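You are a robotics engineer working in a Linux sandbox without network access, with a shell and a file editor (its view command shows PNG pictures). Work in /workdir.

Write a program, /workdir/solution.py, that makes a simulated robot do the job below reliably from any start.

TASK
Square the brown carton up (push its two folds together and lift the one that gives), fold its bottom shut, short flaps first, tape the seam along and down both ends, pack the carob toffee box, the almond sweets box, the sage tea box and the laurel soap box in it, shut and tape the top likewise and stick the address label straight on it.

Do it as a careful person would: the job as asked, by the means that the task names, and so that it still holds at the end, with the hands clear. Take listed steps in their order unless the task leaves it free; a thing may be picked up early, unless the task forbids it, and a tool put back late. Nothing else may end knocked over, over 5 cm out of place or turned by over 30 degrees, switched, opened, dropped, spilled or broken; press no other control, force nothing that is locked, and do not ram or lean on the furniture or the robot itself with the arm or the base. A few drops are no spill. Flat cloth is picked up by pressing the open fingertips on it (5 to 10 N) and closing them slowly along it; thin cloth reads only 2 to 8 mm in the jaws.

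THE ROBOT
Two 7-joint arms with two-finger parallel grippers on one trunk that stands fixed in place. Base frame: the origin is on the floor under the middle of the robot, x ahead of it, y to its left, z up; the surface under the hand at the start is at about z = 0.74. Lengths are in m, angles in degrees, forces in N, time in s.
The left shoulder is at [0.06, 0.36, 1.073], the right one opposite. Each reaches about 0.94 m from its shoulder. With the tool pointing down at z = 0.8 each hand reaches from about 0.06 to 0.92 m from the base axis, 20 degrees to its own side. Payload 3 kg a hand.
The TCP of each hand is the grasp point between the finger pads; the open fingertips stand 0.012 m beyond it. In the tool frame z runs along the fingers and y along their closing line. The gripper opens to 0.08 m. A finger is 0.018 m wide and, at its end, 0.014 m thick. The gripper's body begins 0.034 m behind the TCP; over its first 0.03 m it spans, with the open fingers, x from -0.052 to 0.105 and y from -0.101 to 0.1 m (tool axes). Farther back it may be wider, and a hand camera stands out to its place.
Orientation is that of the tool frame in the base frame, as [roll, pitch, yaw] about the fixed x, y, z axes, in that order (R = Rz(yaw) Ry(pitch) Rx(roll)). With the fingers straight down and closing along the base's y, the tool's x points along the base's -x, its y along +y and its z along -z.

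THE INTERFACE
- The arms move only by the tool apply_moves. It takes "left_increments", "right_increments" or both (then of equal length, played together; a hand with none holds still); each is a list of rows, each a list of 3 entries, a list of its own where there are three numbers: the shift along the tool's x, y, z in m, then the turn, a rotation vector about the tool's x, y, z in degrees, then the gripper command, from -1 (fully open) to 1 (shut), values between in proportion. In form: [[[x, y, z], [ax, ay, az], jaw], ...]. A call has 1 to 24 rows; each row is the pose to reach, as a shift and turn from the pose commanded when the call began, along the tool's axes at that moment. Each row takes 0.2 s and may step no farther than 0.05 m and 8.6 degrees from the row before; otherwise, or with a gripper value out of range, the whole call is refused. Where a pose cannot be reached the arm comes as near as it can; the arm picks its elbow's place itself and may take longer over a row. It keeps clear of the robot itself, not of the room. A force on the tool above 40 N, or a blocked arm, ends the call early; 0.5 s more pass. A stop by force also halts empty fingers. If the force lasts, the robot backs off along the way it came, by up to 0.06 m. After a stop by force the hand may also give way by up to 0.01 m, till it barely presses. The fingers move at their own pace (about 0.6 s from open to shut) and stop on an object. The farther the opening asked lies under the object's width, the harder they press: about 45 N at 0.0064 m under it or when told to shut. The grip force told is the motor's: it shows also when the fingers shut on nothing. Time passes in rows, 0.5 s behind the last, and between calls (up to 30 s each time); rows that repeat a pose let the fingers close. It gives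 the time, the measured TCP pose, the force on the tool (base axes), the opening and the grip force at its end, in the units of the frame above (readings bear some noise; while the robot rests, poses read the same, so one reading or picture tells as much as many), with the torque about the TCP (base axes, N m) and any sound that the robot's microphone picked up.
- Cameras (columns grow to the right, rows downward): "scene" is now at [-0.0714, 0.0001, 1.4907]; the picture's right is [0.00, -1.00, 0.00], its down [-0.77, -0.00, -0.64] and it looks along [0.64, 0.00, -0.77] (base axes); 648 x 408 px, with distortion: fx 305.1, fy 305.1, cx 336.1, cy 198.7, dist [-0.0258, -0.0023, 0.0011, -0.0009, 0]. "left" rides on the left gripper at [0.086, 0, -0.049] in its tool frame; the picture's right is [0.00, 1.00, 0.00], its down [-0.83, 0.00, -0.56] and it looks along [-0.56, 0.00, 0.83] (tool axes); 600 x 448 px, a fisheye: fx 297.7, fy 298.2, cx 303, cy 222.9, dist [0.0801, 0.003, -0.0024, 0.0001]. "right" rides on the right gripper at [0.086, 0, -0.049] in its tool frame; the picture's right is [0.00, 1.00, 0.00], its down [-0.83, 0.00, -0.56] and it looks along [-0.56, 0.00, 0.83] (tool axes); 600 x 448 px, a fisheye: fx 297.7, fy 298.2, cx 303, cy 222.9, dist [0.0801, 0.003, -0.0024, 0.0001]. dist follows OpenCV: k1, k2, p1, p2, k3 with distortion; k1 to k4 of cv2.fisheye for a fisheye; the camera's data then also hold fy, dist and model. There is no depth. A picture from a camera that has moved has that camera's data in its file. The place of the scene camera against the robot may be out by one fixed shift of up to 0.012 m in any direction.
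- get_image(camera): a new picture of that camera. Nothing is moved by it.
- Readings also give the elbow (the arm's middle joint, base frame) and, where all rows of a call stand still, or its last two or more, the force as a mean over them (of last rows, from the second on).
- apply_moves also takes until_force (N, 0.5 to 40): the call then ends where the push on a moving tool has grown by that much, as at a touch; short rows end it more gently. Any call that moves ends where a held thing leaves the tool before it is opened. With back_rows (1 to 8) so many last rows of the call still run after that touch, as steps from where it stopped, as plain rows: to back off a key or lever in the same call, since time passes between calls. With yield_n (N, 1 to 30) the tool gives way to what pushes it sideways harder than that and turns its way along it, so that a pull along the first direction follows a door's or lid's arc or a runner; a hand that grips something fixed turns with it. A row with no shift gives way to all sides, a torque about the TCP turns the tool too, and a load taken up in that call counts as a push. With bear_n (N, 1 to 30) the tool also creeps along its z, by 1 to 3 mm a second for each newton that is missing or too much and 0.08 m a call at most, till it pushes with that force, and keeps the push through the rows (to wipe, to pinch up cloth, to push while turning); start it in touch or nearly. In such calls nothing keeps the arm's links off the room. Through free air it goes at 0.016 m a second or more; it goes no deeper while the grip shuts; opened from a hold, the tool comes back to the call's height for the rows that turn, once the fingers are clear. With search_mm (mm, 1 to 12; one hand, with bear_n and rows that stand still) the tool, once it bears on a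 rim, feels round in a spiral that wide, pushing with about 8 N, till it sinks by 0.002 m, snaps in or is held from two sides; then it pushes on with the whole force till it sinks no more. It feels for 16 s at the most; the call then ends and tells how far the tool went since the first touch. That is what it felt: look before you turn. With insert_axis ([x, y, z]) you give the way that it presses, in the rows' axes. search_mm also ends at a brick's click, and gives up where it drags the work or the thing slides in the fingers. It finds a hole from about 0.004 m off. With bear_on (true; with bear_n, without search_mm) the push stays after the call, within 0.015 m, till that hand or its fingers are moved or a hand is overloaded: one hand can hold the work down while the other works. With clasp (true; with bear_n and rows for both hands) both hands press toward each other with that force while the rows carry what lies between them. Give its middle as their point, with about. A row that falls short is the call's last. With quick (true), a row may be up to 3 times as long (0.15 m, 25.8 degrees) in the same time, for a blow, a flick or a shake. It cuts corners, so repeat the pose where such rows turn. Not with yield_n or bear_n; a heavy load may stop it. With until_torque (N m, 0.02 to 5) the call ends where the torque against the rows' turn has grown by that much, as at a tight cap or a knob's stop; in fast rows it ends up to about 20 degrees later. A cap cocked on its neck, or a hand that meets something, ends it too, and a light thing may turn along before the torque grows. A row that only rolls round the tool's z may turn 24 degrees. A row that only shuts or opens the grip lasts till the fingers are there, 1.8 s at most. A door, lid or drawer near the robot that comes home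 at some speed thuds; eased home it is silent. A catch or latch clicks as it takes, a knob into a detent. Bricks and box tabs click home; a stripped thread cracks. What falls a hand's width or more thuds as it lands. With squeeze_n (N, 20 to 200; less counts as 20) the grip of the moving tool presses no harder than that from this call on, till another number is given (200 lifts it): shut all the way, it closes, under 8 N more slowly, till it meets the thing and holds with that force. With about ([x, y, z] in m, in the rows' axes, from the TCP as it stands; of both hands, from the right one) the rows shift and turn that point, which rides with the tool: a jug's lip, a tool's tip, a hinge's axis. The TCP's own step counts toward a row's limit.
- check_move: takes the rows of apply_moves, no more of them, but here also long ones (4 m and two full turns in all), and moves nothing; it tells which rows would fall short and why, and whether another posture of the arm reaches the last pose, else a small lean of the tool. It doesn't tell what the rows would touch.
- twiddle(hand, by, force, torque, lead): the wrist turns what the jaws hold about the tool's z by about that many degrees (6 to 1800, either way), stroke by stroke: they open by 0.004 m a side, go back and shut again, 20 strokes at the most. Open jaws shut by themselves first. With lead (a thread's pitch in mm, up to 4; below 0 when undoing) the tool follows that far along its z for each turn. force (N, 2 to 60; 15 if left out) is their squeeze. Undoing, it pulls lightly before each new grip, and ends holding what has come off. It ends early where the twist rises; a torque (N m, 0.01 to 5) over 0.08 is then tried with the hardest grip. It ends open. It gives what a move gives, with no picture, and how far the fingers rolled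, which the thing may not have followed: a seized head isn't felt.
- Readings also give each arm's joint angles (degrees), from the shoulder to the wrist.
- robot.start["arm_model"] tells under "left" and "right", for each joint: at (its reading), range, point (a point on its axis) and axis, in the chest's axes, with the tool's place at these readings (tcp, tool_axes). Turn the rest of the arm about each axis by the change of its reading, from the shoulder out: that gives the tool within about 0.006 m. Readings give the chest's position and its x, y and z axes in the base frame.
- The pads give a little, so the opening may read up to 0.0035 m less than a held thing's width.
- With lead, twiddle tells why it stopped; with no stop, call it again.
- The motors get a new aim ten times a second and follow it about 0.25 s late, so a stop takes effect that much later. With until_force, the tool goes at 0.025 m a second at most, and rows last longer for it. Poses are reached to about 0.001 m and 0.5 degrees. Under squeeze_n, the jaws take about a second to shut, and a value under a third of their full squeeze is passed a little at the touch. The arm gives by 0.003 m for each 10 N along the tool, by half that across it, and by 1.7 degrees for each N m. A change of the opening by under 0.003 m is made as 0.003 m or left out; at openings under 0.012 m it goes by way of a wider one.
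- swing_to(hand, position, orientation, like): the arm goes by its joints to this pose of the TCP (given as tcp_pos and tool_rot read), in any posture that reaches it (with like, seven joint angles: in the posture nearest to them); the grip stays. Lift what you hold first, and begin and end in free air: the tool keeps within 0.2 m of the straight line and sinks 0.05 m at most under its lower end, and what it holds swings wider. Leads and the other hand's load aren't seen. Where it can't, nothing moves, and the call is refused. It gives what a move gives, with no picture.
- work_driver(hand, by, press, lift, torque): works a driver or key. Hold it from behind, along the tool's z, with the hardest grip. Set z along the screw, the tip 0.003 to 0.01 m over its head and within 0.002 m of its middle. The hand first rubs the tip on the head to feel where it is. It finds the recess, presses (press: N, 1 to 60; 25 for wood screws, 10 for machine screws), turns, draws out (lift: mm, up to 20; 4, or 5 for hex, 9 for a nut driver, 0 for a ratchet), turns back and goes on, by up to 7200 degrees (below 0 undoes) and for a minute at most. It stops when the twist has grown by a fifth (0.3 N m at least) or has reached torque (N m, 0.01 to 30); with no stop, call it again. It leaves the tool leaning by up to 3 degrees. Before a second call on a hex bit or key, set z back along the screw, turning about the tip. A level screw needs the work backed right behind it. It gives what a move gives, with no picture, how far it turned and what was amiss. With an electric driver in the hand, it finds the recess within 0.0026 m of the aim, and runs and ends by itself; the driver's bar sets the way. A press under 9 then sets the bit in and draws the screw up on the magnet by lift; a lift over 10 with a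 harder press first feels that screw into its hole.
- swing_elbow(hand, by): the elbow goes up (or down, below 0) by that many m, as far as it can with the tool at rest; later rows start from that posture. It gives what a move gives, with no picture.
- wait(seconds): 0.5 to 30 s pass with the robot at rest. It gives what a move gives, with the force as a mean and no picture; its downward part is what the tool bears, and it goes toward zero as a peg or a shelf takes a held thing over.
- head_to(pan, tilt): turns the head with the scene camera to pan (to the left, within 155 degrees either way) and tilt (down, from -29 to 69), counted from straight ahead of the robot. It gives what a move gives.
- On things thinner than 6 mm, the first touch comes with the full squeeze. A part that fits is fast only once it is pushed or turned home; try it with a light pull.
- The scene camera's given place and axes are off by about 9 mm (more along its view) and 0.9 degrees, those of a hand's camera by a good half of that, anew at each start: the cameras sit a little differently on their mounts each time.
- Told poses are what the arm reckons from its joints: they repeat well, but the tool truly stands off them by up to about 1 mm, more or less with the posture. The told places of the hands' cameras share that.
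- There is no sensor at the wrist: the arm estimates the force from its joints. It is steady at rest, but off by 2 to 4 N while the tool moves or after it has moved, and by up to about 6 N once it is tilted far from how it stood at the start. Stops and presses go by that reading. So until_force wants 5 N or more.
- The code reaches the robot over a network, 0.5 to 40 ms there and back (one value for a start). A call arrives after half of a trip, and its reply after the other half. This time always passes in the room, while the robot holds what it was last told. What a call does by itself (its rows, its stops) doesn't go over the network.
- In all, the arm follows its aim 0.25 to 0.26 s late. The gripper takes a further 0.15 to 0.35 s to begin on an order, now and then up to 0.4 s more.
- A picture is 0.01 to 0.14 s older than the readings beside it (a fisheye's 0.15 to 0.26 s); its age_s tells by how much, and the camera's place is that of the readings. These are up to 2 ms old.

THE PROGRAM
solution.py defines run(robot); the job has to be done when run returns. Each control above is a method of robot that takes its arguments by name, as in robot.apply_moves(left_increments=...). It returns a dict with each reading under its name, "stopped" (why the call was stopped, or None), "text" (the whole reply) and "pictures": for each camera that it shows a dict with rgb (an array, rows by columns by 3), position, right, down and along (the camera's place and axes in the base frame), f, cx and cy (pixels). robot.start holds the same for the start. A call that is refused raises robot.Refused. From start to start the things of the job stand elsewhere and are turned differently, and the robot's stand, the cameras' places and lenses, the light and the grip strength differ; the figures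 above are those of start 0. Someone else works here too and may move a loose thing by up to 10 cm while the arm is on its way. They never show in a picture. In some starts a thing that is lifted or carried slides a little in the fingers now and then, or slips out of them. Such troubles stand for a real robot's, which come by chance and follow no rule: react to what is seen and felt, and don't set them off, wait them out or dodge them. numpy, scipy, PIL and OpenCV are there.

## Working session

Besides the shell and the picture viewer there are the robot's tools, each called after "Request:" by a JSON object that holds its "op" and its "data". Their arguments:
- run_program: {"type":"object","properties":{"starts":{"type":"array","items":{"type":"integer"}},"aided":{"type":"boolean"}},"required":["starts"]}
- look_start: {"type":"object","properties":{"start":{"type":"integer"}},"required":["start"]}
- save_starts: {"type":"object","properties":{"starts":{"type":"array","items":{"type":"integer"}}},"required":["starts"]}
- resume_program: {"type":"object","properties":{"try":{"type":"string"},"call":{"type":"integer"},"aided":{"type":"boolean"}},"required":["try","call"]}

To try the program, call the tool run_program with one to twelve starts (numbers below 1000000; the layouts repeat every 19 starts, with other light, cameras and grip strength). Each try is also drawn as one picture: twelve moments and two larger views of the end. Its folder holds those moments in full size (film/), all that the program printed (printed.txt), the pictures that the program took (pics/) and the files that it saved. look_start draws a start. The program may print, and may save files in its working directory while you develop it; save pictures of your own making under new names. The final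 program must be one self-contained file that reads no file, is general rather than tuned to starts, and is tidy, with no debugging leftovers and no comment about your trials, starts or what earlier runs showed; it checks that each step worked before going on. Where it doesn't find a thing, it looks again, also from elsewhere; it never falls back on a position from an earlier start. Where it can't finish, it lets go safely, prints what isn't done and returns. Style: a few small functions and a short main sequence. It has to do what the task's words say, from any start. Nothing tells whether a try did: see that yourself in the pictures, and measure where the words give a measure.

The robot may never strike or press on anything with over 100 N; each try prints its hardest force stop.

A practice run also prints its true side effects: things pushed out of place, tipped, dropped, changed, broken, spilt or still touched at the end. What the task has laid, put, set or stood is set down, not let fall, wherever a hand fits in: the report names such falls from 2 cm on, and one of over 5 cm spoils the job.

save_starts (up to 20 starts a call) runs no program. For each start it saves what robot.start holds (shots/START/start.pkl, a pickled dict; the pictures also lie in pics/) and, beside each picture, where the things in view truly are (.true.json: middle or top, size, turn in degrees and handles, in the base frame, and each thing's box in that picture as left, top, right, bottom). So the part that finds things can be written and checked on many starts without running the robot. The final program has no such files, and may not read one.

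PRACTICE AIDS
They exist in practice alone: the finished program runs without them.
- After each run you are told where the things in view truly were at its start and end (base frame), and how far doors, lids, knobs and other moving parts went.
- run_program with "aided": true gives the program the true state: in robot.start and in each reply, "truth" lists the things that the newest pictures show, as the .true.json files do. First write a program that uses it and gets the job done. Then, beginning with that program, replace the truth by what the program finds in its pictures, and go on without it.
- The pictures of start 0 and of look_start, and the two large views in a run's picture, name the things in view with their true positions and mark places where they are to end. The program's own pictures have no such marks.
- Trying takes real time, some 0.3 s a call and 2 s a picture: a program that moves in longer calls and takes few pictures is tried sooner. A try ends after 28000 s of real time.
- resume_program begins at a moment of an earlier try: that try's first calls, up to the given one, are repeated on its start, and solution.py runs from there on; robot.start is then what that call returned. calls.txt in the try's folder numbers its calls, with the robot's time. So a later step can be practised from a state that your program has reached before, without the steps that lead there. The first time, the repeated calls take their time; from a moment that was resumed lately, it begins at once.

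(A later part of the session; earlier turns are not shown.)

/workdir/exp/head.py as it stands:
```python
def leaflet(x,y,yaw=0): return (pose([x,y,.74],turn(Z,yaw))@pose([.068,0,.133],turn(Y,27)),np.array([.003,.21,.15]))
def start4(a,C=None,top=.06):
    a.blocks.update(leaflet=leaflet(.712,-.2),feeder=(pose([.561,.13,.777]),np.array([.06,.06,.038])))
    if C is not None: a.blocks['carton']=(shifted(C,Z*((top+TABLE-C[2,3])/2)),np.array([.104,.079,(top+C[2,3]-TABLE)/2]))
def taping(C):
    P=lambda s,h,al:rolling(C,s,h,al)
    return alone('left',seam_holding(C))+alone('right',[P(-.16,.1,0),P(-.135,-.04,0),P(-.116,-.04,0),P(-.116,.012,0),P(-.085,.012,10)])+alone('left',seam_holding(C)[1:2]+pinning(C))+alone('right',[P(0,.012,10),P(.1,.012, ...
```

```bash
cd /workdir && cat src/reach.py src/strokes.py
```

```text
def clearance(balls, blocks):
    """Least distance of balls (x, y, z, radius along the last axis) from blocks (pose, half sizes)."""
    least = np.full(balls.shape[:-2], 1.0)
    for place, half in blocks:
        over = np.abs((balls[..., :3] - place[:3, 3]) @ place[:3, :3]) - half
        distance = np.linalg.norm(np.maximum(over, 0), axis=-1) + np.minimum(over.max(-1), 0)
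        least = np.minimum(least, (distance - balls[..., 3]).min(-1))
    return least


def apart(one, other):
    """Least distance between two sets of balls."""
    distance = np.linalg.norm(one[..., :, None, :3] - other[..., None, :, :3], axis=-1)
    return (distance - one[..., :, None, 3] - other[..., None, :, 3]).min((-1, -2))


HAND_BALLS = np.array([[0, y, -0.058, 0.03] for y in (-0.072, -0.025, 0.025, 0.072)]
                      + [[0, -0.072, -0.085, 0.03], [0, 0.072, -0.085, 0.03], [0, -0.07, -0.13, 0.028],
                         [-0.032, 0, -0.061, 0.025], [0.094, 0, -0.064, 0.023], [0, -0.03, -0.008, 0.02], [0, 0.03, -0.008, 0.02]])
ROOM = [(pose([0.6, 0, TABLE - 0.1]), np.array([0.4, 1.0, 0.1])), (pose([-0.15, 0, 1.0]), np.array([0.1, 0.15, 0.6]))]


def carried(balls, p, R):
    """Balls given in the tool's frame, for many tool poses."""
    centres = p[:, None] + balls[:, :3] @ R.transpose(0, 2, 1)
    return np.concatenate([centres, np.broadcast_to(balls[:, 3:], (len(p), len(balls), 1))], -1)


class Linkage:
    """Kinematics of one arm, for many postures at once."""

    def __init__(self, start, hand):
        model = start["arm_model"][hand]
        chest = pose(start["chest position"], np.array(start["chest axes"]).T)
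        self.zero = np.array(model["at"], float)
        self.limits = np.array(model["range"], float).T
        self.axes = np.array([unit(chest[:3, :3] @ a) for a in model["axis"]])
        self.points = np.array(model["point"]) @ chest[:3, :3].T + chest[:3, 3]
        self.tool = chest @ pose(model["tcp"], Rotation.from_matrix(np.array(model["tool_axes"]).T).as_matrix())
        self.cross = np.array([np.cross(np.eye(3), a) for a in self.axes])
        self.side = SIDE[hand]
        self.load = HAND_BALLS

    def forward(self, q):
        """Tool position, tool rotation, and each joint's axis and point."""
        angle = np.radians(q - self.zero)[..., None, None]
        spins = np.eye(3) + np.sin(angle) * self.cross + (1 - np.cos(angle)) * (self.cross @ self.cross)
        R, t, axes, points = np.tile(np.eye(3), (len(q), 1, 1)), np.zeros((len(q), 3)), [], []
        for i in range(7):
            axes.append(R @ self.axes[i])
            points.append(R @ self.points[i] + t)
            R = R @ spins[:, i]
            t = points[-1] - R @ self.points[i]
        return R @ self.tool[:3, 3] + t, R @ self.tool[:3, :3], np.stack(axes, 1), np.stack(points, 1)

    def toward(self, q, T, rounds):
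        """Least joint motion toward a tool pose, as the arm makes it; also what is left of the way."""
        for _ in range(rounds):
            p, R, axes, points = self.forward(q)
            miss = np.hstack([T[:3, 3] - p, Rotation.from_matrix(T[:3, :3] @ R.transpose(0, 2, 1)).as_rotvec()])
            J = np.concatenate([np.cross(axes, p[:, None] - points), axes], 2)
            step = J @ np.linalg.solve(J.transpose(0, 2, 1) @ J + 1e-4 * np.eye(6), miss[..., None])
            step = np.degrees(step[..., 0])
            q = np.clip(q + step * np.minimum(1, 15 / (np.abs(step).max(1, keepdims=True) + 1e-9)), *self.limits)
        return q, np.linalg.norm(miss * [1, 1, 1, 0.2, 0.2, 0.2], axis=1)

    def balls(self, q):
        """Balls that wrap the arm (the first 11), the hand and its load."""
        p, R, axes, points = self.forward(q.reshape(-1, 7))
        shoulder, elbow, wrist, z = points[:, 1], points[:, 3], points[:, 4], R[:, :, 2]
        bulge = 0.065 * self.side * axes[:, 5]
        parts = [(shoulder + s * (elbow - shoulder), 0.08) for s in (0, 0.5, 1)]
        parts += [(elbow + s * (wrist - elbow), 0.065) for s in (0.25, 0.5, 1)]
        parts += [(elbow + s * (wrist - elbow) + bulge, 0.05) for s in (0.75, 1)]
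        parts += [(p - back * z, r) for back, r in ((0.24, 0.052), (0.185, 0.05), (0.13, 0.047))]
        arm = np.stack([np.column_stack([c, np.full(len(p), r)]) for c, r in parts], 1)
        return np.concatenate([arm, carried(self.load, p, R)], 1).reshape(*q.shape[:-1], -1, 4)

    def clear(self, q, blocks):
        """Mark for the room left around postures: above 0 is safe, 1 is ample."""
        balls = self.balls(q)
        arm, hand = balls[..., :11, :], balls[..., 11:, :]
        return np.min([clearance(arm, ROOM + blocks) / 0.04, clearance(hand, blocks) / 0.02, apart(arm[..., :3, :], hand) / 0.03], 0)

    def follow(self, q, path, blocks):
        """Postures at a path's poses from each first posture, and a mark for each."""
        track, mark = [q], np.ones(len(q))
        for A, B in zip(path, path[1:]):
            distance, angle = gap(A, B)
            count = int(np.ceil(max(distance / 0.03, angle / 6)))
            for i in range(count):
                before = q
                q, miss = self.toward(q, blend(A, B, (i + 1) / count), 3)
                room = np.minimum(q - self.limits[0], self.limits[1] - q).min(1)
                mark = np.min([mark, (room - 1) / 15, 1 - miss / 0.002, self.clear(q, blocks), 2 - np.abs(q - before).max(1) / 18], 0)
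            track.append(q)
        return np.stack(track, 1), mark

    def postures(self, T, count=150):
        """Postures of all kinds that put the tool at a pose."""
        low, high = [-100, -50, -100, 60, -160, 0, -205], [100, 70, 100, 165, 160, 130, 115]
        q, miss = self.toward(np.random.default_rng(0).uniform(low, high, (count, 7)), T, 30)
        q = q[(miss < 0.001) & (np.abs(q[:, 2]) < 120)]
        return q[np.unique(np.round(q / [20, 999, 20, 999, 60, 999, 90]), axis=0, return_index=True)[1]]

    def raised(self, T):
        """The pose above another from which a swing cannot bring the hand or its load down on anything."""
        wide = (np.linalg.norm(self.load[:, :2], axis=1) + self.load[:, 3]).max()
        return shifted(T, max(0.0, 1.02 + wide - T[2, 3]) * Z)

    def options(self, now, path, blocks, passed, anew):
        """Ways to the start of a path (straight, overhead, then swings) and tracks along it, with marks and costs."""
        p, R = self.forward(now[None])[:2]
        here, first = pose(p[0], R[0]), path[0]
        up, over = self.raised(here), self.raised(first)
        ways, marks = self.follow(now[None], [here] + leg(here, first, 14), blocks)
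        costs = np.zeros(1)
        if anew:
            high, mark = self.follow(now[None], [here] + leg(here, up, 3) + leg(up, over, 8) + leg(over, first, 3), blocks)
            q = self.postures(first)
            down, lowered = self.follow(q, [first] + leg(first, over, 3), blocks)
            across = high[0, 3] + np.linspace(0, 1, 9)[1:-1, None] * (down[:, -1:] - high[0, 3])
            swung = np.concatenate([np.repeat(high[:, :4], len(q), 0), across, down[:, ::-1]], 1)
            ways, marks = np.vstack([ways, high, swung]), np.r_[marks, mark, lowered]
            costs = np.r_[0, 0.03, 0.12 + 0.0003 * np.abs(q - now).sum(1)]
        tracks, followed = self.follow(ways[:, -1], path, blocks)
        marks = np.min([marks, followed, self.clear(ways[:, 1:], blocks + passed).min(1)], 0)
        elbows = self.forward(tracks.reshape(-1, 7))[3][:, 3, 2].reshape(len(tracks), -1)
        return ways, tracks, marks, costs + 0.001 * np.abs(tracks[:, 0, 2]) + 3 * np.maximum(0, 1.22 - elbows.min(1))


FAST, BRISK, EASY, SLOW, CREEP = 0.04, 0.025, 0.015, 0.008, 0.004


def way(hand, pace, *poses, jaw=None):
    """Steps of one hand; the pace is in m a row."""
    return [{hand: T, "pace": pace, "jaws": {} if jaw is None else {hand: jaw}} for T in poses]


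def both(stroke, *given):
    """Steps of a stroke that the two hands make together."""
    return joined(*(stroke(hand, *given) for hand in HANDS))


def joined(one, other):
    return [{**a, **b, "jaws": {**a["jaws"], **b["jaws"]}} for a, b in zip(one, other)]


def leaning(C, point, out, tilt, edge=0):
    """Fingertips at a point of a frame, the wrist leaning toward the camera's side."""
    R = aim(-Z * np.cos(np.radians(tilt)) - out * np.sin(np.radians(tilt)), out)
    return C @ tool_at(point, R, (edge, 0, TIP))


def dragging(hand, F, G, press=0.004):
    """Fingertips press on the flat carton and take it from one level pose of its middle to another."""
    half = (bearing((np.linalg.inv(F) @ G)[:, 0])) / 2
    held = leaning(F @ level(0, 0, 0, -90 - half - bearing(F[:, 0])), [SIDE[hand] * 0.09, 0, 0.013 - press], SIDE[hand] * X, 5)
    track = [T @ np.linalg.inv(F) @ held for T in leg(F, G, 4)]
    return (way(hand, FAST, shifted(held, 0.12 * Z), shifted(held, 0.04 * Z), jaw=0.03) + way(hand, CREEP, held)
            + way(hand, 0.012, *track) + way(hand, EASY, shifted(track[-1], 0.03 * Z)) + way(hand, FAST, shifted(track[-1], 0.12 * Z)))


def backing(F, tilt, back=0.0, height=0.0):
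    """The left fingers stand behind the fold that stays on the table."""
    return leaning(F, [-0.102 - back, 0, height + 0.0005 + 0.018 * np.sin(np.radians(tilt))], -X, tilt, -FINGER)


def free_fold(angle, push, height):
    return np.array([0.202 + 0.15 * np.cos(np.radians(angle)) - push, 0, height + 0.15 * np.sin(np.radians(angle))])


def opening(F):
    """The hands push the two folds together, and the right one takes its fold up."""
    def step(pace, angle, push, tilt, back=0.0, height=0.0):
        right = leaning(F, free_fold(angle, push, height - 0.003), X, np.interp(angle, [10, 40], [-7, 0]), -FINGER)
        return joined(way("left", pace, backing(F, tilt, back, height), jaw=0.04), way("right", pace, right, jaw=0.04))
    rise = [(2, 0, 5), (2, 0.016, 5), (5, 0.021, 5), (8, 0.021, 5), (12, 0.018, 5), (17, 0.013, 5), (25, 0.009, 5), (35, 0.006, 8),
            (50, 0.004, 20), (65, 0.002, 23), (78, 0.002, 23), (60, -0.008, 23), (45, -0.02, 23)]
    return (step(FAST, 2, -0.015, 5, 0.015, 0.12) + step(BRISK, 2, -0.015, 5, 0.015, 0.04) + step(SLOW, 2, -0.015, 5, 0.015)
            + sum((step(0.006, *given) for given in rise), []) + way("right", BRISK, leaning(F, free_fold(45, -0.04, 0.1), X, 0)))


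def straddling(F, angle, push, press, tilt=15, width=0.04):
    """The right fingers astride the free fold: the outer one pushes it, the inner one holds it down."""
    t, k = np.radians([angle, tilt])
    edge = 0.002 * np.sin(t) if angle < 90 else 0.004 / np.tan(t / 2) - 0.002
    across = width / np.cos(k) if angle < 90 - tilt else width * np.sin(t + k) / np.sin(t)
    R = aim([-np.sin(k), 0, -np.cos(k)], -Y)
    return F @ tool_at(free_fold(angle, push + across - edge, 0.008 - press), R, (0, width / 2, TIP))


def overbending(F, angle):
    """Bends the carton's creases well past square, so that it rests about square."""
    first = straddling(F, angle, -0.015, -0.002)
    arc = [(angle, 0.002, 0, 0), (65, 0.004, 0, 0), (78, 0.004, 0.002, 0), (85, 0.004, 0.005, 0.004), (92, 0.003, 0.006, 0.016), (98, 0.002, 0.006, 0.04)]
    arc = arc[:1] + [given for given in arc[1:] if given[0] > angle]
    last = straddling(F, 78, 0, 0.003)
    return (joined(way("left", FAST, backing(F, 23, 0.01, 0.1), jaw=0.04), way("right", FAST, shifted(first, 0.08 * Z), jaw=0.04))
            + joined(way("left", SLOW, backing(F, 23, 0.01), *(backing(F, 23, given[3]) for given in arc)),
                     way("right", SLOW, first, *(straddling(F, *given[:3]) for given in arc)))
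            + way("left", FAST, backing(F, 10, 0.13, 0.17)) + way("right", SLOW, *(straddling(F, a, 0, 0.004) for a in (110, 122, 131, 120, 105, 90)), last)
            + way("right", SLOW, shifted(last, 0.006 * Z + 0.02 * F[:3, 0])) + way("right", FAST, shifted(last, 0.1 * Z + 0.08 * F[:3, 0])))


def rolling_over(hand, A, B, lean, half):
    """The hands clasp two walls and roll the carton a quarter turn about the line between them, from one middle to another."""
    def clasp(F, lean, spare, lift):
        T = leaning(np.eye(4), [SIDE[hand] * (half + spare), 0, 0], SIDE[hand] * X, 35, -FINGER)
        return shifted(F, lift * Z) @ turned(T, np.zeros(3), X, lean)
    top = max(A[2, 3], B[2, 3]) + 0.045
    arc = [clasp(F, lean - 15 * k, -0.003, top - F[2, 3]) for k, F in enumerate([A] + leg(A, B, 6))]
    end = lean - 90
    return (way(hand, FAST, clasp(A, lean / 2, 0.06, 0.17), clasp(A, lean, 0.04, 0.03), jaw=0.05) + way(hand, 0.01, clasp(A, lean, 0.02, 0))
            + way(hand, CREEP, clasp(A, lean, -0.003, 0)) + way(hand, EASY, *arc, clasp(B, end, -0.003, 0.015))
            + way(hand, CREEP, clasp(B, end, -0.003, 0)) + way(hand, 0.006, clasp(B, end, 0.02, 0)) + way(hand, FAST, clasp(B, end / 2, 0.06, 0.17)))


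def on_long_flap(hand, C, angle, inside, radius=0.056):
    """Fingertips on the inner or outer face of the hand's long flap, which stands at an angle from upright."""
    g, a, face = SIDE[hand], np.radians(angle), -0.002 if inside else 0.002
    point = [0, g * (WIDE - radius * np.sin(a) + face * np.cos(a)), radius * np.cos(a) + face * np.sin(a)]
    tilt = np.interp(angle, [-40, 40, 70], [10, 25, 40]) if hand == "right" else 10
    return leaning(C, point, g * Y, tilt, FINGER if inside or angle > 90 - tilt else -FINGER)


def splaying(hand, C):
    """Bends the long flaps outward, out of the way."""
    arc = [on_long_flap(hand, C, a, True) for a in (18, 0, -25, -50, -75, -100)]
    return way(hand, FAST, shifted(arc[0], 0.07 * Z), jaw=0.012) + way(hand, EASY, *arc, shifted(arc[-1], 0.13 * Z))


def short_folding(hand, C, dip):
    g = SIDE[hand]
    tips = [(-0.02, 0.12, 0), (-0.02, 0.051, 0), (0.01, 0.051, 0), (0.03, 0.044, 0), (0.045, 0.026, 0), (0.055, 0.002, 3),
            (0.055, -dip, 3), (0.05, 0.1, 3)]
    poses = [leaning(C, [g * (LONG - u), 0, h], g * X, tilt, -FINGER) for u, h, tilt in tips]
    return way(hand, FAST, poses[0], jaw=0.012) + way(hand, EASY, *poses[1:6]) + way(hand, 0.005, poses[6]) + way(hand, EASY, poses[7])


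def long_folding(C):
    """The right hand brings its long flap over the short ones that the left holds down; then the left folds its own."""
    def sweep(hand):
        edge = [(WIDE + FLAP * np.sin(a), FLAP * np.cos(a) - 0.019) for a in np.radians([75, 60, 45, 30, 15])]
        rise = [leaning(C, [0, SIDE[hand] * n, h], SIDE[hand] * Y, 10, -FINGER) for n, h in edge]
        fold = [on_long_flap(hand, C, a, False, r) for a, r in ((10, 0.056), (40, 0.055), (70, 0.048), (96, 0.042))]
        return [shifted(rise[0], 0.11 * Z)] + rise + fold + [shifted(fold[-1], 0.11 * Z + 0.05 * SIDE[hand] * C[:3, 1])]
    right, left = sweep("right"), sweep("left")
    hold = [leaning(C, [0, n, h], -Y, 0) for n, h in ((-0.045, 0.12), (-0.045, 0.05), (-0.045, -0.006), (-0.057, 0.05))]
    return (way("right", FAST, right[0], jaw=0.012) + way("left", FAST, hold[0], jaw=0.08) + way("left", EASY, *hold[1:3]) + way("right", EASY, *right[1:9])
            + way("left", EASY, hold[3], left[0]) + way("right", EASY, right[9]) + way("left", EASY, *left[1:10], jaw=0.012)
            + joined(way("left", EASY, left[10]), way("right", EASY, right[10])))


ROLLER = np.array([0.142, -0.049, 0])
GRIP = pose([-0.036, -0.017, 0.004], aim([np.sin(np.radians(6)), 0, -np.cos(np.radians(6))], -X))


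def gunning(C, pace, *places):
    """Steps with the gun's roller at places (along the seam, above it, forward lean of the handle)."""
    spins = [turn(Y, lean) @ np.column_stack([-Z, -X, Y]) for _, _, lean in places]
    return way("right", pace, *(C @ pose([s, 0, h] - R @ ROLLER, R) @ GRIP for (s, h, _), R in zip(places, spins)))


def taping(C):
    """The stages of laying a strip up one end, along the seam and down the other end, while the left hand holds the carton."""
    hold = [leaning(C, place, -X, -15, -FINGER) for place in ((0.06, 0, 0.12), (0.06, 0, 0.02), (0.06, 0, -0.005), (0.08, -0.2, 0.05))]
    pin = [leaning(C, [-0.06, n, h], -X, 10) for n, h in ((-0.2, 0.1), (-0.08, 0.08), (0, 0.03), (0, 0.01), (0, -0.004), (0, 0.12))]
    return dict(
        near=way("left", EASY, *hold[:2], jaw=0.064) + way("left", 0.005, hold[2]) + gunning(C, EASY, (-0.16, 0.1, 0), (-0.135, -0.03, 0), (-0.125, -0.05, 0)),
        touch=gunning(C, CREEP, (-0.111, -0.05, 0)),
        up=gunning(C, 0.006, (-0.111, 0, 0), (-0.109, 0.007, 2), (-0.104, 0.011, 5), (-0.095, 0.01, 8), (-0.08, 0.009, 10)),
        along=way("left", BRISK, hold[1], hold[3]) + gunning(C, 0.01, (0.085, 0.009, 10)),
        over=way("left", FAST, *pin[:2]) + way("left", EASY, *pin[2:4]) + way("left", CREEP, pin[4])
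        + gunning(C, 0.006, (0.1, 0.009, 20), (0.106, 0.008, 35), (0.108, 0.005, 48), (0.107, -0.002, 55), (0.106, -0.01, 55)),
        down=gunning(C, 0.006, (0.106, -0.066, 55)),
        cut=gunning(C, CREEP, (0.108, -0.066, 47), (0.11, -0.066, 40)) + gunning(C, EASY, (0.14, -0.06, 38), (0.15, 0.1, 20)) + way("left", EASY, pin[5]))


def gun_balls():
    middles = [(-0.12, -0.017), (0.01, 0.009), (0.064, 0.009), (0.037, 0.036), (0.037, -0.018), (0.095, -0.02), (0.128, -0.036)]
    balls = np.array([[x, y, 0, 0.031] for x, y in middles])
    balls[:, :3] = (balls[:, :3] - GRIP[:3, 3]) @ GRIP[:3, :3]
    return np.vstack([HAND_BALLS, balls])


def pinching(hand, C, height=0.053):
    return leaning(C, [SIDE[hand] * LONG, SIDE[hand] * 0.05, height], SIDE[hand] * Y, 10)


def carrying(hand, C, goal):
    """The hands pinch the short flaps, which keeps the tube square, and slide it to a goal."""
    track = [pinching(hand, F) for F in leg(C, goal, int(np.ceil(max(1, gap(C, goal)[1] / 6))))]
    return (way(hand, FAST, pinching(hand, C, 0.13), jaw=0.04) + way(hand, EASY, pinching(hand, C)) + way(hand, EASY, pinching(hand, C), jaw=0)
            + way(hand, 0.011, *track) + way(hand, EASY, track[-1], jaw=0.03) + way(hand, FAST, pinching(hand, goal, 0.13)))
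```

```bash
cd /workdir && cat src/camera.py src/sight.py src/dev.py src/head.py
```

```text
HUES = [("table", 0, 0), ("grey", 0.15, 0.08), ("grey", 0.07, 0.2), ("grey", 0.2, -0.04), ("card", 0.36, -0.2), ("orange", 0.54, -0.62),
        ("red", 1.1, 0.02), ("red", 0.8, 0.03), ("carob toffee box", 0.57, -0.28), ("almond sweets box", 0.75, 0.25),
        ("laurel soap box", -0.27, 0.42), ("sage tea box", -0.1, -0.45)]


def nudge(values):
    return pose(values[:3], Rotation.from_rotvec(values[3:]).as_matrix())


class View:
    """A picture with its camera; colours are told by how they differ from the table's green."""

    def __init__(self, shot, camera):
        axes = np.column_stack([shot["right"], shot["down"], shot["along"]])
        self.camera = camera
        self.told = self.pose = pose(shot["position"], Rotation.from_matrix(axes).as_matrix())
        self.lens = np.array([[shot["f"], 0, shot["cx"]], [0, shot.get("fy", shot["f"]), shot["cy"]], [0, 0, 1]], float)
        self.dist = np.array(shot.get("dist", [0] * 5), float)
        self.model = cv2.fisheye if shot.get("model") == "fisheye" else cv2
        self.rgb = cv2.GaussianBlur(np.asarray(shot["rgb"], np.float32), (0, 0), 0.6)
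        logs = np.log(self.rgb + 8)
        hue = logs[..., ::2] - logs[..., 1:2]
        green = (hue.sum(-1) < -0.15) & (hue[..., 0] < 0.04) & (hue[..., 1] < 0.06)
        self.green = np.median(logs[green], 0) if green.any() else logs.mean((0, 1))
        self.light = (logs - self.green).min(-1)
        hue = hue - (self.green[::2] - self.green[1])
        self.kinds = np.argmin([np.hypot(hue[..., 0] - r, hue[..., 1] - b) for _, r, b in HUES], 0)

    def mask(self, *names):
        return np.array([name in names for name, _, _ in HUES], np.uint8)[self.kinds]

    def pixels(self, points):
        local = (np.asarray(points, float) - self.pose[:3, 3]) @ self.pose[:3, :3]
        local[..., 2] = np.maximum(local[..., 2], 0.45 * np.linalg.norm(local[..., :2], axis=-1))
        flat = self.model.projectPoints(local.reshape(-1, 1, 3), np.zeros(3), np.zeros(3), self.lens, self.dist)[0]
        return flat.reshape(*local.shape[:-1], 2).astype(np.float32)

    def rays(self, pixels):
        """Directions of pixels in the camera's axes."""
        flat = self.model.undistortPoints(np.asarray(pixels, float).reshape(-1, 1, 2), self.lens, self.dist).reshape(-1, 2)
        rays = np.column_stack([flat, np.ones(len(flat))])
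        return rays / np.linalg.norm(rays, axis=1, keepdims=True)

    def at_height(self, rays, z):
        """Where rays meet a level plane."""
        rays, eye = rays @ self.pose[:3, :3].T, self.pose[:3, 3]
        return eye + rays * ((z - eye[2]) / np.minimum(rays[:, 2:], -0.05))

    def sample(self, image, points):
        """Values of an image at points of the base frame; 0 where they are out of view."""
        px = np.atleast_3d(self.pixels(points).T).T
        return cv2.remap(image, px, None, cv2.INTER_NEAREST).reshape(np.shape(points)[:-1])

    def outline(self, mask):
        """Rays, finer than a pixel, along which the table meets a masked thing."""
        table = cv2.medianBlur(self.mask("table"), 3)
        rows, columns = np.nonzero(table > cv2.erode(table, np.ones((3, 3))))
        soft = cv2.GaussianBlur(table.astype(np.float32), (0, 0), 2)
        normal = np.column_stack([g[rows, columns] for g in np.gradient(soft)[::-1]])
        normal /= np.linalg.norm(normal, axis=1, keepdims=True) + 1e-9
        px = (np.column_stack([columns, rows])[:, None] + np.linspace(-5, 3, 17)[:, None] * normal[:, None]).astype(np.float32)[:30000]
        others = np.exp(self.green + [[0.36, 0, -0.2], [0.15, 0, 0.08]]) - 8
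        across = np.cross(*others).astype(np.float32)
        profile = cv2.remap(self.rgb @ across / (across @ (np.exp(self.green) - 8)), px, None, cv2.INTER_LINEAR)[:, 4:]
        level = profile[:, -2:].mean(1, keepdims=True)
        good = cv2.remap(mask, px[:, :4], None, cv2.INTER_NEAREST).any(1) & (level[:, 0] > 0.4) & (profile[:, 0] < 0.3 * level[:, 0])
        share = np.clip(profile / np.maximum(level, 0.1), -0.2, 1.2).sum(1, keepdims=True)
        found = (px[:, -1] + normal[:30000] * (0.25 - 0.5 * share))[good]
        return self.rays(found[::1 + len(found) // 400]) if len(found) else np.zeros((0, 3))

    def blobs(self, mask, z):
        """Level pose, length and width of each whole patch of a mask, taken to lie at a height."""
        found = []
        for rim in cv2.findContours(mask, cv2.RETR_EXTERNAL, cv2.CHAIN_APPROX_NONE)[0]:
            if len(rim) < 20 or rim.min() < 2 or (rim.max(0) > np.array(mask.shape[::-1]) - 3).any():
                continue
            m = cv2.moments(cv2.convexHull((self.at_height(self.rays(rim), z)[:, :2] * 1000).astype(np.float32)))
            if m["m00"] > 200:
                spreads, axes = np.linalg.eigh(np.array([[m["mu20"], m["mu11"]], [m["mu11"], m["mu02"]]]) / m["m00"])
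                middle = np.array([m["m10"], m["m01"]]) / m["m00"] / 1000
                found.append((level(*middle, z, bearing(axes[:, 1])), *(0.004 * np.sqrt(np.abs(spreads[::-1])))))
        return found


def silhouette_misses(solids, eye, rays):
    """By how many pixels each ray passes outside a set of convex solids."""
    rays, misses = rays @ eye[:3, :3].T, []
    for corners in solids - eye[:3, 3]:
        flat = corners[:, :2] / np.maximum(-corners[:, 2:], 0.01)
        ring = corners[cv2.convexHull(flat.astype(np.float32), returnPoints=False)[:, 0]]
        normals = np.cross(ring, np.roll(ring, -1, 0))
        misses.append((rays @ (normals / np.linalg.norm(normals, axis=1, keepdims=True)).T).max(1))
    return 300 * np.min(misses, 0)


def fit(misses, guess, spread, scales=(12, 3, 1)):
    """Values near a guess that make most misses small; also the share of misses that are."""
    values = np.array(guess, float)
    for scale in scales:
        for _ in range(5):
            now = misses(values)
            slopes = np.column_stack([(misses(values + 0.01 * s) - now) / 0.01 for s in np.diag(spread)])
            weighted = slopes.T / (scale ** 2 + now ** 2) / 4
            values -= spread * np.linalg.solve(weighted @ slopes + np.eye(len(values)), weighted @ now + (values - guess) / spread)
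    return values, np.sum(np.abs(misses(values)) < 2) / max(len(now), 100)


CORNERS = np.array([[i, j, k] for i in (0, 1) for j in (0, 1) for k in (0, 1)])


def panels(T, square, upper=(0, 0, 0, 0), lower=0):
    """Corners of the carton's walls and flaps, about the middle of its tube; flaps count from the side -y on, leftward."""
    sides = np.array([0.2 * X, 0.15 * turn(Z, square) @ X])
    start, solids = -sides.sum(0) / 2, []
    for k, side in enumerate([*sides, *-sides]):
        along, half = unit(side), 0.0455 - 0.004 * (k % 2)
        out = np.array([along[1], -along[0], 0])
        solids.append(start - 0.001 * along - half * Z + CORNERS @ [side + 0.002 * along, CARD * out, 2 * half * Z])
        for up, angle in ((Z, np.radians(upper[k])), (-Z, np.radians(lower))):
            way, face = up * np.cos(angle) - out * np.sin(angle), out * np.cos(angle) + up * np.sin(angle)
            solids.append(start + 0.002 * along + half * up + CORNERS @ [side - 0.004 * along, CARD * face, (FLAP + 0.0015) * way])
        start = start + side
    return np.array(solids) @ T[:3, :3].T + T[:3, 3]


def lying(x, y, yaw, square):
    """The carton's panels while it lies on a long wall, whose middle and heading are given."""
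    middle = 0.075 * np.array([np.cos(np.radians(square)), 0, np.sin(np.radians(square))])
    return panels(level(x, y, TABLE + CARD, yaw) @ pose(middle, turn(X, 90)), square)


BOXES = {"sage tea box": (0.07, 0.048, 0.04), "almond sweets box": (0.08, 0.052, 0.036),
         "carob toffee box": (0.08, 0.05, 0.032), "laurel soap box": (0.075, 0.05, 0.03)}
LABEL_HEIGHT, GUN_HEIGHT = 0.815, 0.769
GRID = np.stack(np.meshgrid(np.arange(0.1, 1.2, 0.005), np.arange(-1.0, 0.8, 0.005), [TABLE], indexing="ij"), -1)[:, :, 0]


def placed(T, points):
    return np.asarray(points, float) @ T[:3, :3].T + T[:3, 3]


def white_patches(view, z, length, width, slack):
    """Poses of the white patches of about a size, the best match first."""
    white = (view.light > 0.2) & (view.mask("table") == 0)
    patches = [(max(abs(a / length - 1), abs(b / width - 1)), T) for T, a, b in view.blobs(white.astype(np.uint8), z)]
    return [T for off, T in sorted(patches, key=lambda patch: patch[0]) if off < slack]


def find_box(view, name, slack=0.16, floor=TABLE):
    """The middle of a box's top, known by the white oval on it and the colour around that."""
    length, width, height = BOXES[name]
    ring = [[r * length * np.cos(a), r * width * np.sin(a), 0] for r in (0.48, 0.55, 0.62, 0.7) for a in np.arange(0, 6.28, 0.2)]
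    for T in white_patches(view, floor + height, 0.89 * length, 0.76 * width, slack):
        votes = {other: view.sample(view.mask(other), placed(T, ring)).sum() for other in BOXES}
        if max(votes, key=votes.get) == name and votes[name] > 6:
            return T


def find_label(view, slack=0.12):
    """The middle of the label on its feeder, x toward the feeder's back."""
    for T in white_patches(view, LABEL_HEIGHT, 0.132, 0.088, slack):
        behind, before = (np.median(view.sample(view.light, placed(T, [[s * 0.068, y, 0] for y in (-0.02, 0, 0.02)]))) for s in (1, -1))
        if min(behind, before) < -0.3:
            return T if T[0, 0] > 0 else T @ level(0, 0, 0, 180)


def find_gun(view):
    """The tape gun lying on its side, known by its round red hub and its red handle."""
    red = view.mask("red")
    for hub, a, b in view.blobs(red, GUN_HEIGHT + 0.026):
        if 0.058 < b <= a < 0.082:
            points = view.at_height(view.rays(np.argwhere(cv2.erode(red, np.ones((2, 2))))[:, ::-1] - 0.5), GUN_HEIGHT + 0.005) - hub[:3, 3]
            points = points[np.abs(np.hypot(*points.T[:2]) - 0.13) < 0.06, :2]
            if len(points) > 30:
                middle = np.median(points, 0)
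                yaw = bearing(-middle) - np.degrees(np.arcsin(0.026 / np.linalg.norm(middle)))
                return level(*hub[:2, 3], GUN_HEIGHT, yaw) @ pose([-0.037, -0.009, 0])


def find_table(view):
    """The corners of the table's top."""
    green = cv2.morphologyEx(view.sample(view.mask("table"), GRID), cv2.MORPH_CLOSE, np.ones((3, 3)))
    green = cv2.morphologyEx(green, cv2.MORPH_OPEN, np.ones((15, 15)))
    return cv2.convexHull(GRID[green > 0][:, :2].astype(np.float32)) if green.sum() > 4000 else None


def inside(table, point):
    return cv2.pointPolygonTest(table, (float(point[0]), float(point[1])), True)


def find_leaflet(view, table):
    """The middle of the leaflet's foot: the longest straight edge between something pale and the table, well inside that."""
    points = view.at_height(view.outline(view.mask("grey") & (view.light > -0.1)), TABLE)
    points = points[[p[0] > 0.45 and inside(table, p) > 0.03 for p in points]]
    lines = [(np.abs((points - p) @ turn(Z, yaw)[:, 0]) < 0.008, yaw) for p in points[::2] for yaw in range(-45, 46, 2)]
    on, yaw = max(lines, key=lambda line: line[0].sum(), default=(np.zeros(0), 0))
    if on.sum() > 12:
        local = points[on] @ turn(Z, yaw)
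        return level(0, 0, TABLE, yaw) @ pose([np.median(local[:, 0]), np.percentile(local[:, 1], [3, 97]).mean(), 0])


def fit_carton(views, shape, guess, spread):
    """Values of a shape that match the carton's outline in the views, and the share of the outline that they explain."""
    middle = shape(*guess).mean((0, 1))
    edges = [view.outline(view.mask("card")) for view in views]
    edges = [rays[silhouette_misses(shape(*guess), view.pose, rays) < 30 / np.linalg.norm(view.pose[:3, 3] - middle)] for view, rays in zip(views, edges)]
    return fit(lambda values: np.concatenate([silhouette_misses(shape(*values), view.pose, rays) for view, rays in zip(views, edges)]),
               np.array(guess, float), np.array(spread, float))


def find_flat(views):
    """The middle of the flat carton's lowest wall, x toward the fold that gives; the slots between the flaps tell which that is."""
    card = np.max([view.sample(view.mask("card"), GRID + 0.01 * Z) for view in views], 0)
    card = cv2.morphologyEx(cv2.morphologyEx(card, cv2.MORPH_CLOSE, np.ones((3, 3))), cv2.MORPH_OPEN, np.ones((13, 13)))
    rims = cv2.findContours(card, cv2.RETR_EXTERNAL, cv2.CHAIN_APPROX_SIMPLE)[0]
    rims = [GRID[rim[:, 0, 1], rim[:, 0, 0], :2].astype(np.float32) for rim in rims]
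    for rim in sorted((r for r in rims if 0.04 < cv2.contourArea(r) < 0.12), key=lambda r: abs(cv2.contourArea(r) - 0.083)):
        middle, sides, yaw = cv2.minAreaRect(rim)
        slots = [[[0.05 + x, y, 0.012] for x in np.arange(-0.008, 0.009, 0.002)] for y in (-0.1, -0.08, -0.06, 0.06, 0.08, 0.1)]
        options = []
        for yaw in yaw + 90 * (sides[0] < sides[1]) + np.array([0, 180]):
            values, share = fit_carton(views, lambda *v: lying(*v, 2), [*placed(level(*middle, 0, yaw), -0.075 * X)[:2], yaw], [0.05, 0.05, 10])
            F = level(*values[:2], TABLE, values[2])
            options.append((sum(np.ptp(view.sample(view.light, placed(F, slots)), axis=1).sum() for view in views), share, F))
        _, share, F = max(options, key=lambda option: option[0])
        if share > 0.5:
            return F

# ---------------- dev helpers ----------------
import pickle, time
np.set_printoptions(precision=4, suppress=True, linewidth=200)
import builtins
LOG = open('log.txt', 'w')
def print(*a, **k):
    builtins.print(*a, **k, file=LOG); LOG.flush()
class Spy:
    def __init__(s, robot):
        s.r = robot; s.start = robot.start; s.Refused = robot.Refused; s.n = 0; s.truth = {}; s.log = []; s.verbose = True
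        s.take(robot.start)
        s.first = robot.start if 'arm_model' in robot.start else MODEL
    def take(s, o):
        s.fresh = {t['name'].replace('brown carton ', ''): t for t in o.get('truth', [])}
        s.truth.update(s.fresh)
    def __getattr__(s, name):
        def call(**k):
            o = getattr(s.r, name)(**k); s.n += 1; s.take(o)
            s.log.append((s.n, name, {a: b for a, b in o.items() if a not in ('pictures', 'text')}))
            if s.verbose and 't' in o:
                hs = [h for h in HANDS if h + '_increments' in k or k.get('hand') == h] or HANDS
                f = lambda v, d=3: '[' + ' '.join(f'{x:.{d}f}' for x in v) + ']'
                extra = [l for l in o['text'].split('\n') if not l.startswith(('t:', 'left_', 'right_', 'chest', 'head', 'left joints', 'right joints', 'stops so far'))]
                extra = [l[:130] for l in extra]
                print(f"#{s.n} {o['t']:.0f}s {name[:5]}", *[f"{h[0].upper()}{f(o[h+'_tcp_pos'])} F{f(o[h+'_force'],1)} w{o[h+'_gripper_width']*1000:.0f}" + (f" q{f(o[h+'_joint angles'],0)}" if s.verbose > 1 else '') for h in hs], s.angles(), *extra)
            elif s.verbose and name == 'get_image':
                print(f"#{s.n} pic {k['camera']}", s.angles())
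            return o
        return call
    def angles(s):
        return ' '.join(''.join(w[0] for w in n.split()[:2]) + f"{t['now']:.1f}" for n, t in sorted(s.fresh.items()) if 'now' in t)
    def show(s, *names):
        for n, t in s.fresh.items():
            if any(m in n for m in names): print('   ', {a: b for a, b in t.items() if a != 'box'})
    def save(s):
        pickle.dump(s.log, open('log.pkl', 'wb'))

def run(robot):
    spy = Spy(robot)
    try:
        main(spy)
    except Exception:
        import traceback; print(traceback.format_exc()); builtins.print(traceback.format_exc()[-600:])
    spy.save()
    print('END', spy.n)

CAM = np.array([[0, 1, 0], [-.8266, 0, -.5628], [-.5628, 0, .8266]]).T
def eye_pose(cam, target, right):
    cam = np.array(cam, float); al = unit(np.array(target) - cam)
    r = unit(np.array(right, float) - al * np.dot(right, al)); R = np.array([r, np.cross(al, r), al]).T @ CAM.T
    u, _, vt = np.linalg.svd(R); R = u @ vt
    return pose(cam - R @ np.array([.086, 0, -.049]), R)

MODEL={'arm_model': {'left': {'at': [6.88, 0.76, 2.13, 116.18, -0.03, 63.05, 9.04], 'range': [[-164.0, 164.0], [-99.0, 99.0], [-164.0, 164.0], [6.0, 174.0], [-164.0, 164.0], [-33.0, 179.0], [-209.0, 119.0]], 'point': [[0.06, 0.36, 0.0], [0.06, 0.36, 0.0], [0.0642, 0.3595, 0.316], [0.1456, 0.3466, 0.3149], [0.5207, 0.287, 0.2144], [0.5207, 0.287, 0.2144], [0.6076, 0.2732, 0.1075]], 'axis': [[0.0, 0.0, -1.0], [0.1198, 0.9928, 0.0], [-0.0132, 0.0016, -0.9999], [0.1567, 0.9876, -0.0005], [-0.8804, 0.1399, 0.4531], [0.157, 0.9876, 0.0], [-0.0002, 0.0001, 1.0]], 'slides': [False, False, False, False, False, False, False], 'tcp': [0.6076, 0.2732, 0.0075], 'tool_axes': [[-1.0, -0.0002, -0.0002], [-0.0002, 1.0, -0.0001], [0.0002, -0.0001, -1.0]]}, 'right': {'at':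 [10.23, -3.97, 4.94, 135.65, 0.46, 48.3, 14.88], 'range': [[-164.0, 164.0], [-99.0, 99.0], [-164.0, 164.0], [6.0, 174.0], [-164.0, 164.0], [-33.0, 179.0], [-209.0, 119.0]], 'point': [[0.06, -0.36, 0.0], [0.06, -0.36, 0.0], [0.0385, -0.3639, 0.3152], [0.1179, -0.3423, 0.3209], [0.4479, -0.2542, 0.1271], [0.4479, -0.2542, 0.1271], [0.533, -0.2316, 0.0201]], 'axis': [[0.0, 0.0, 1.0], [-0.1775, 0.9841, 0.0], [-0.0682, -0.0123, 0.9976], [-0.2614, 0.9652, -0.006], [0.7218, 0.1913, -0.6652], [-0.2563, 0.9666, 0.0], [0.0001, 0.0, -1.0]], 'slides': [False, False, False, False, False, False, False], 'tcp': [0.533, -0.2316, -0.0799], 'tool_axes': [[-1.0, 0.0005, -0.0001], [0.0005, 1.0, 0.0], [0.0001, 0.0, -1.0]]}}, 'chest position': [-0.0001, 0.0001, 1.073], 'chest axes': [[1.0, 0.0004, 0.0], [-0.0004, 1.0, 0.0], [0.0, 0.0, 1.0]]}cat: src/head.py: No such file or directory
```

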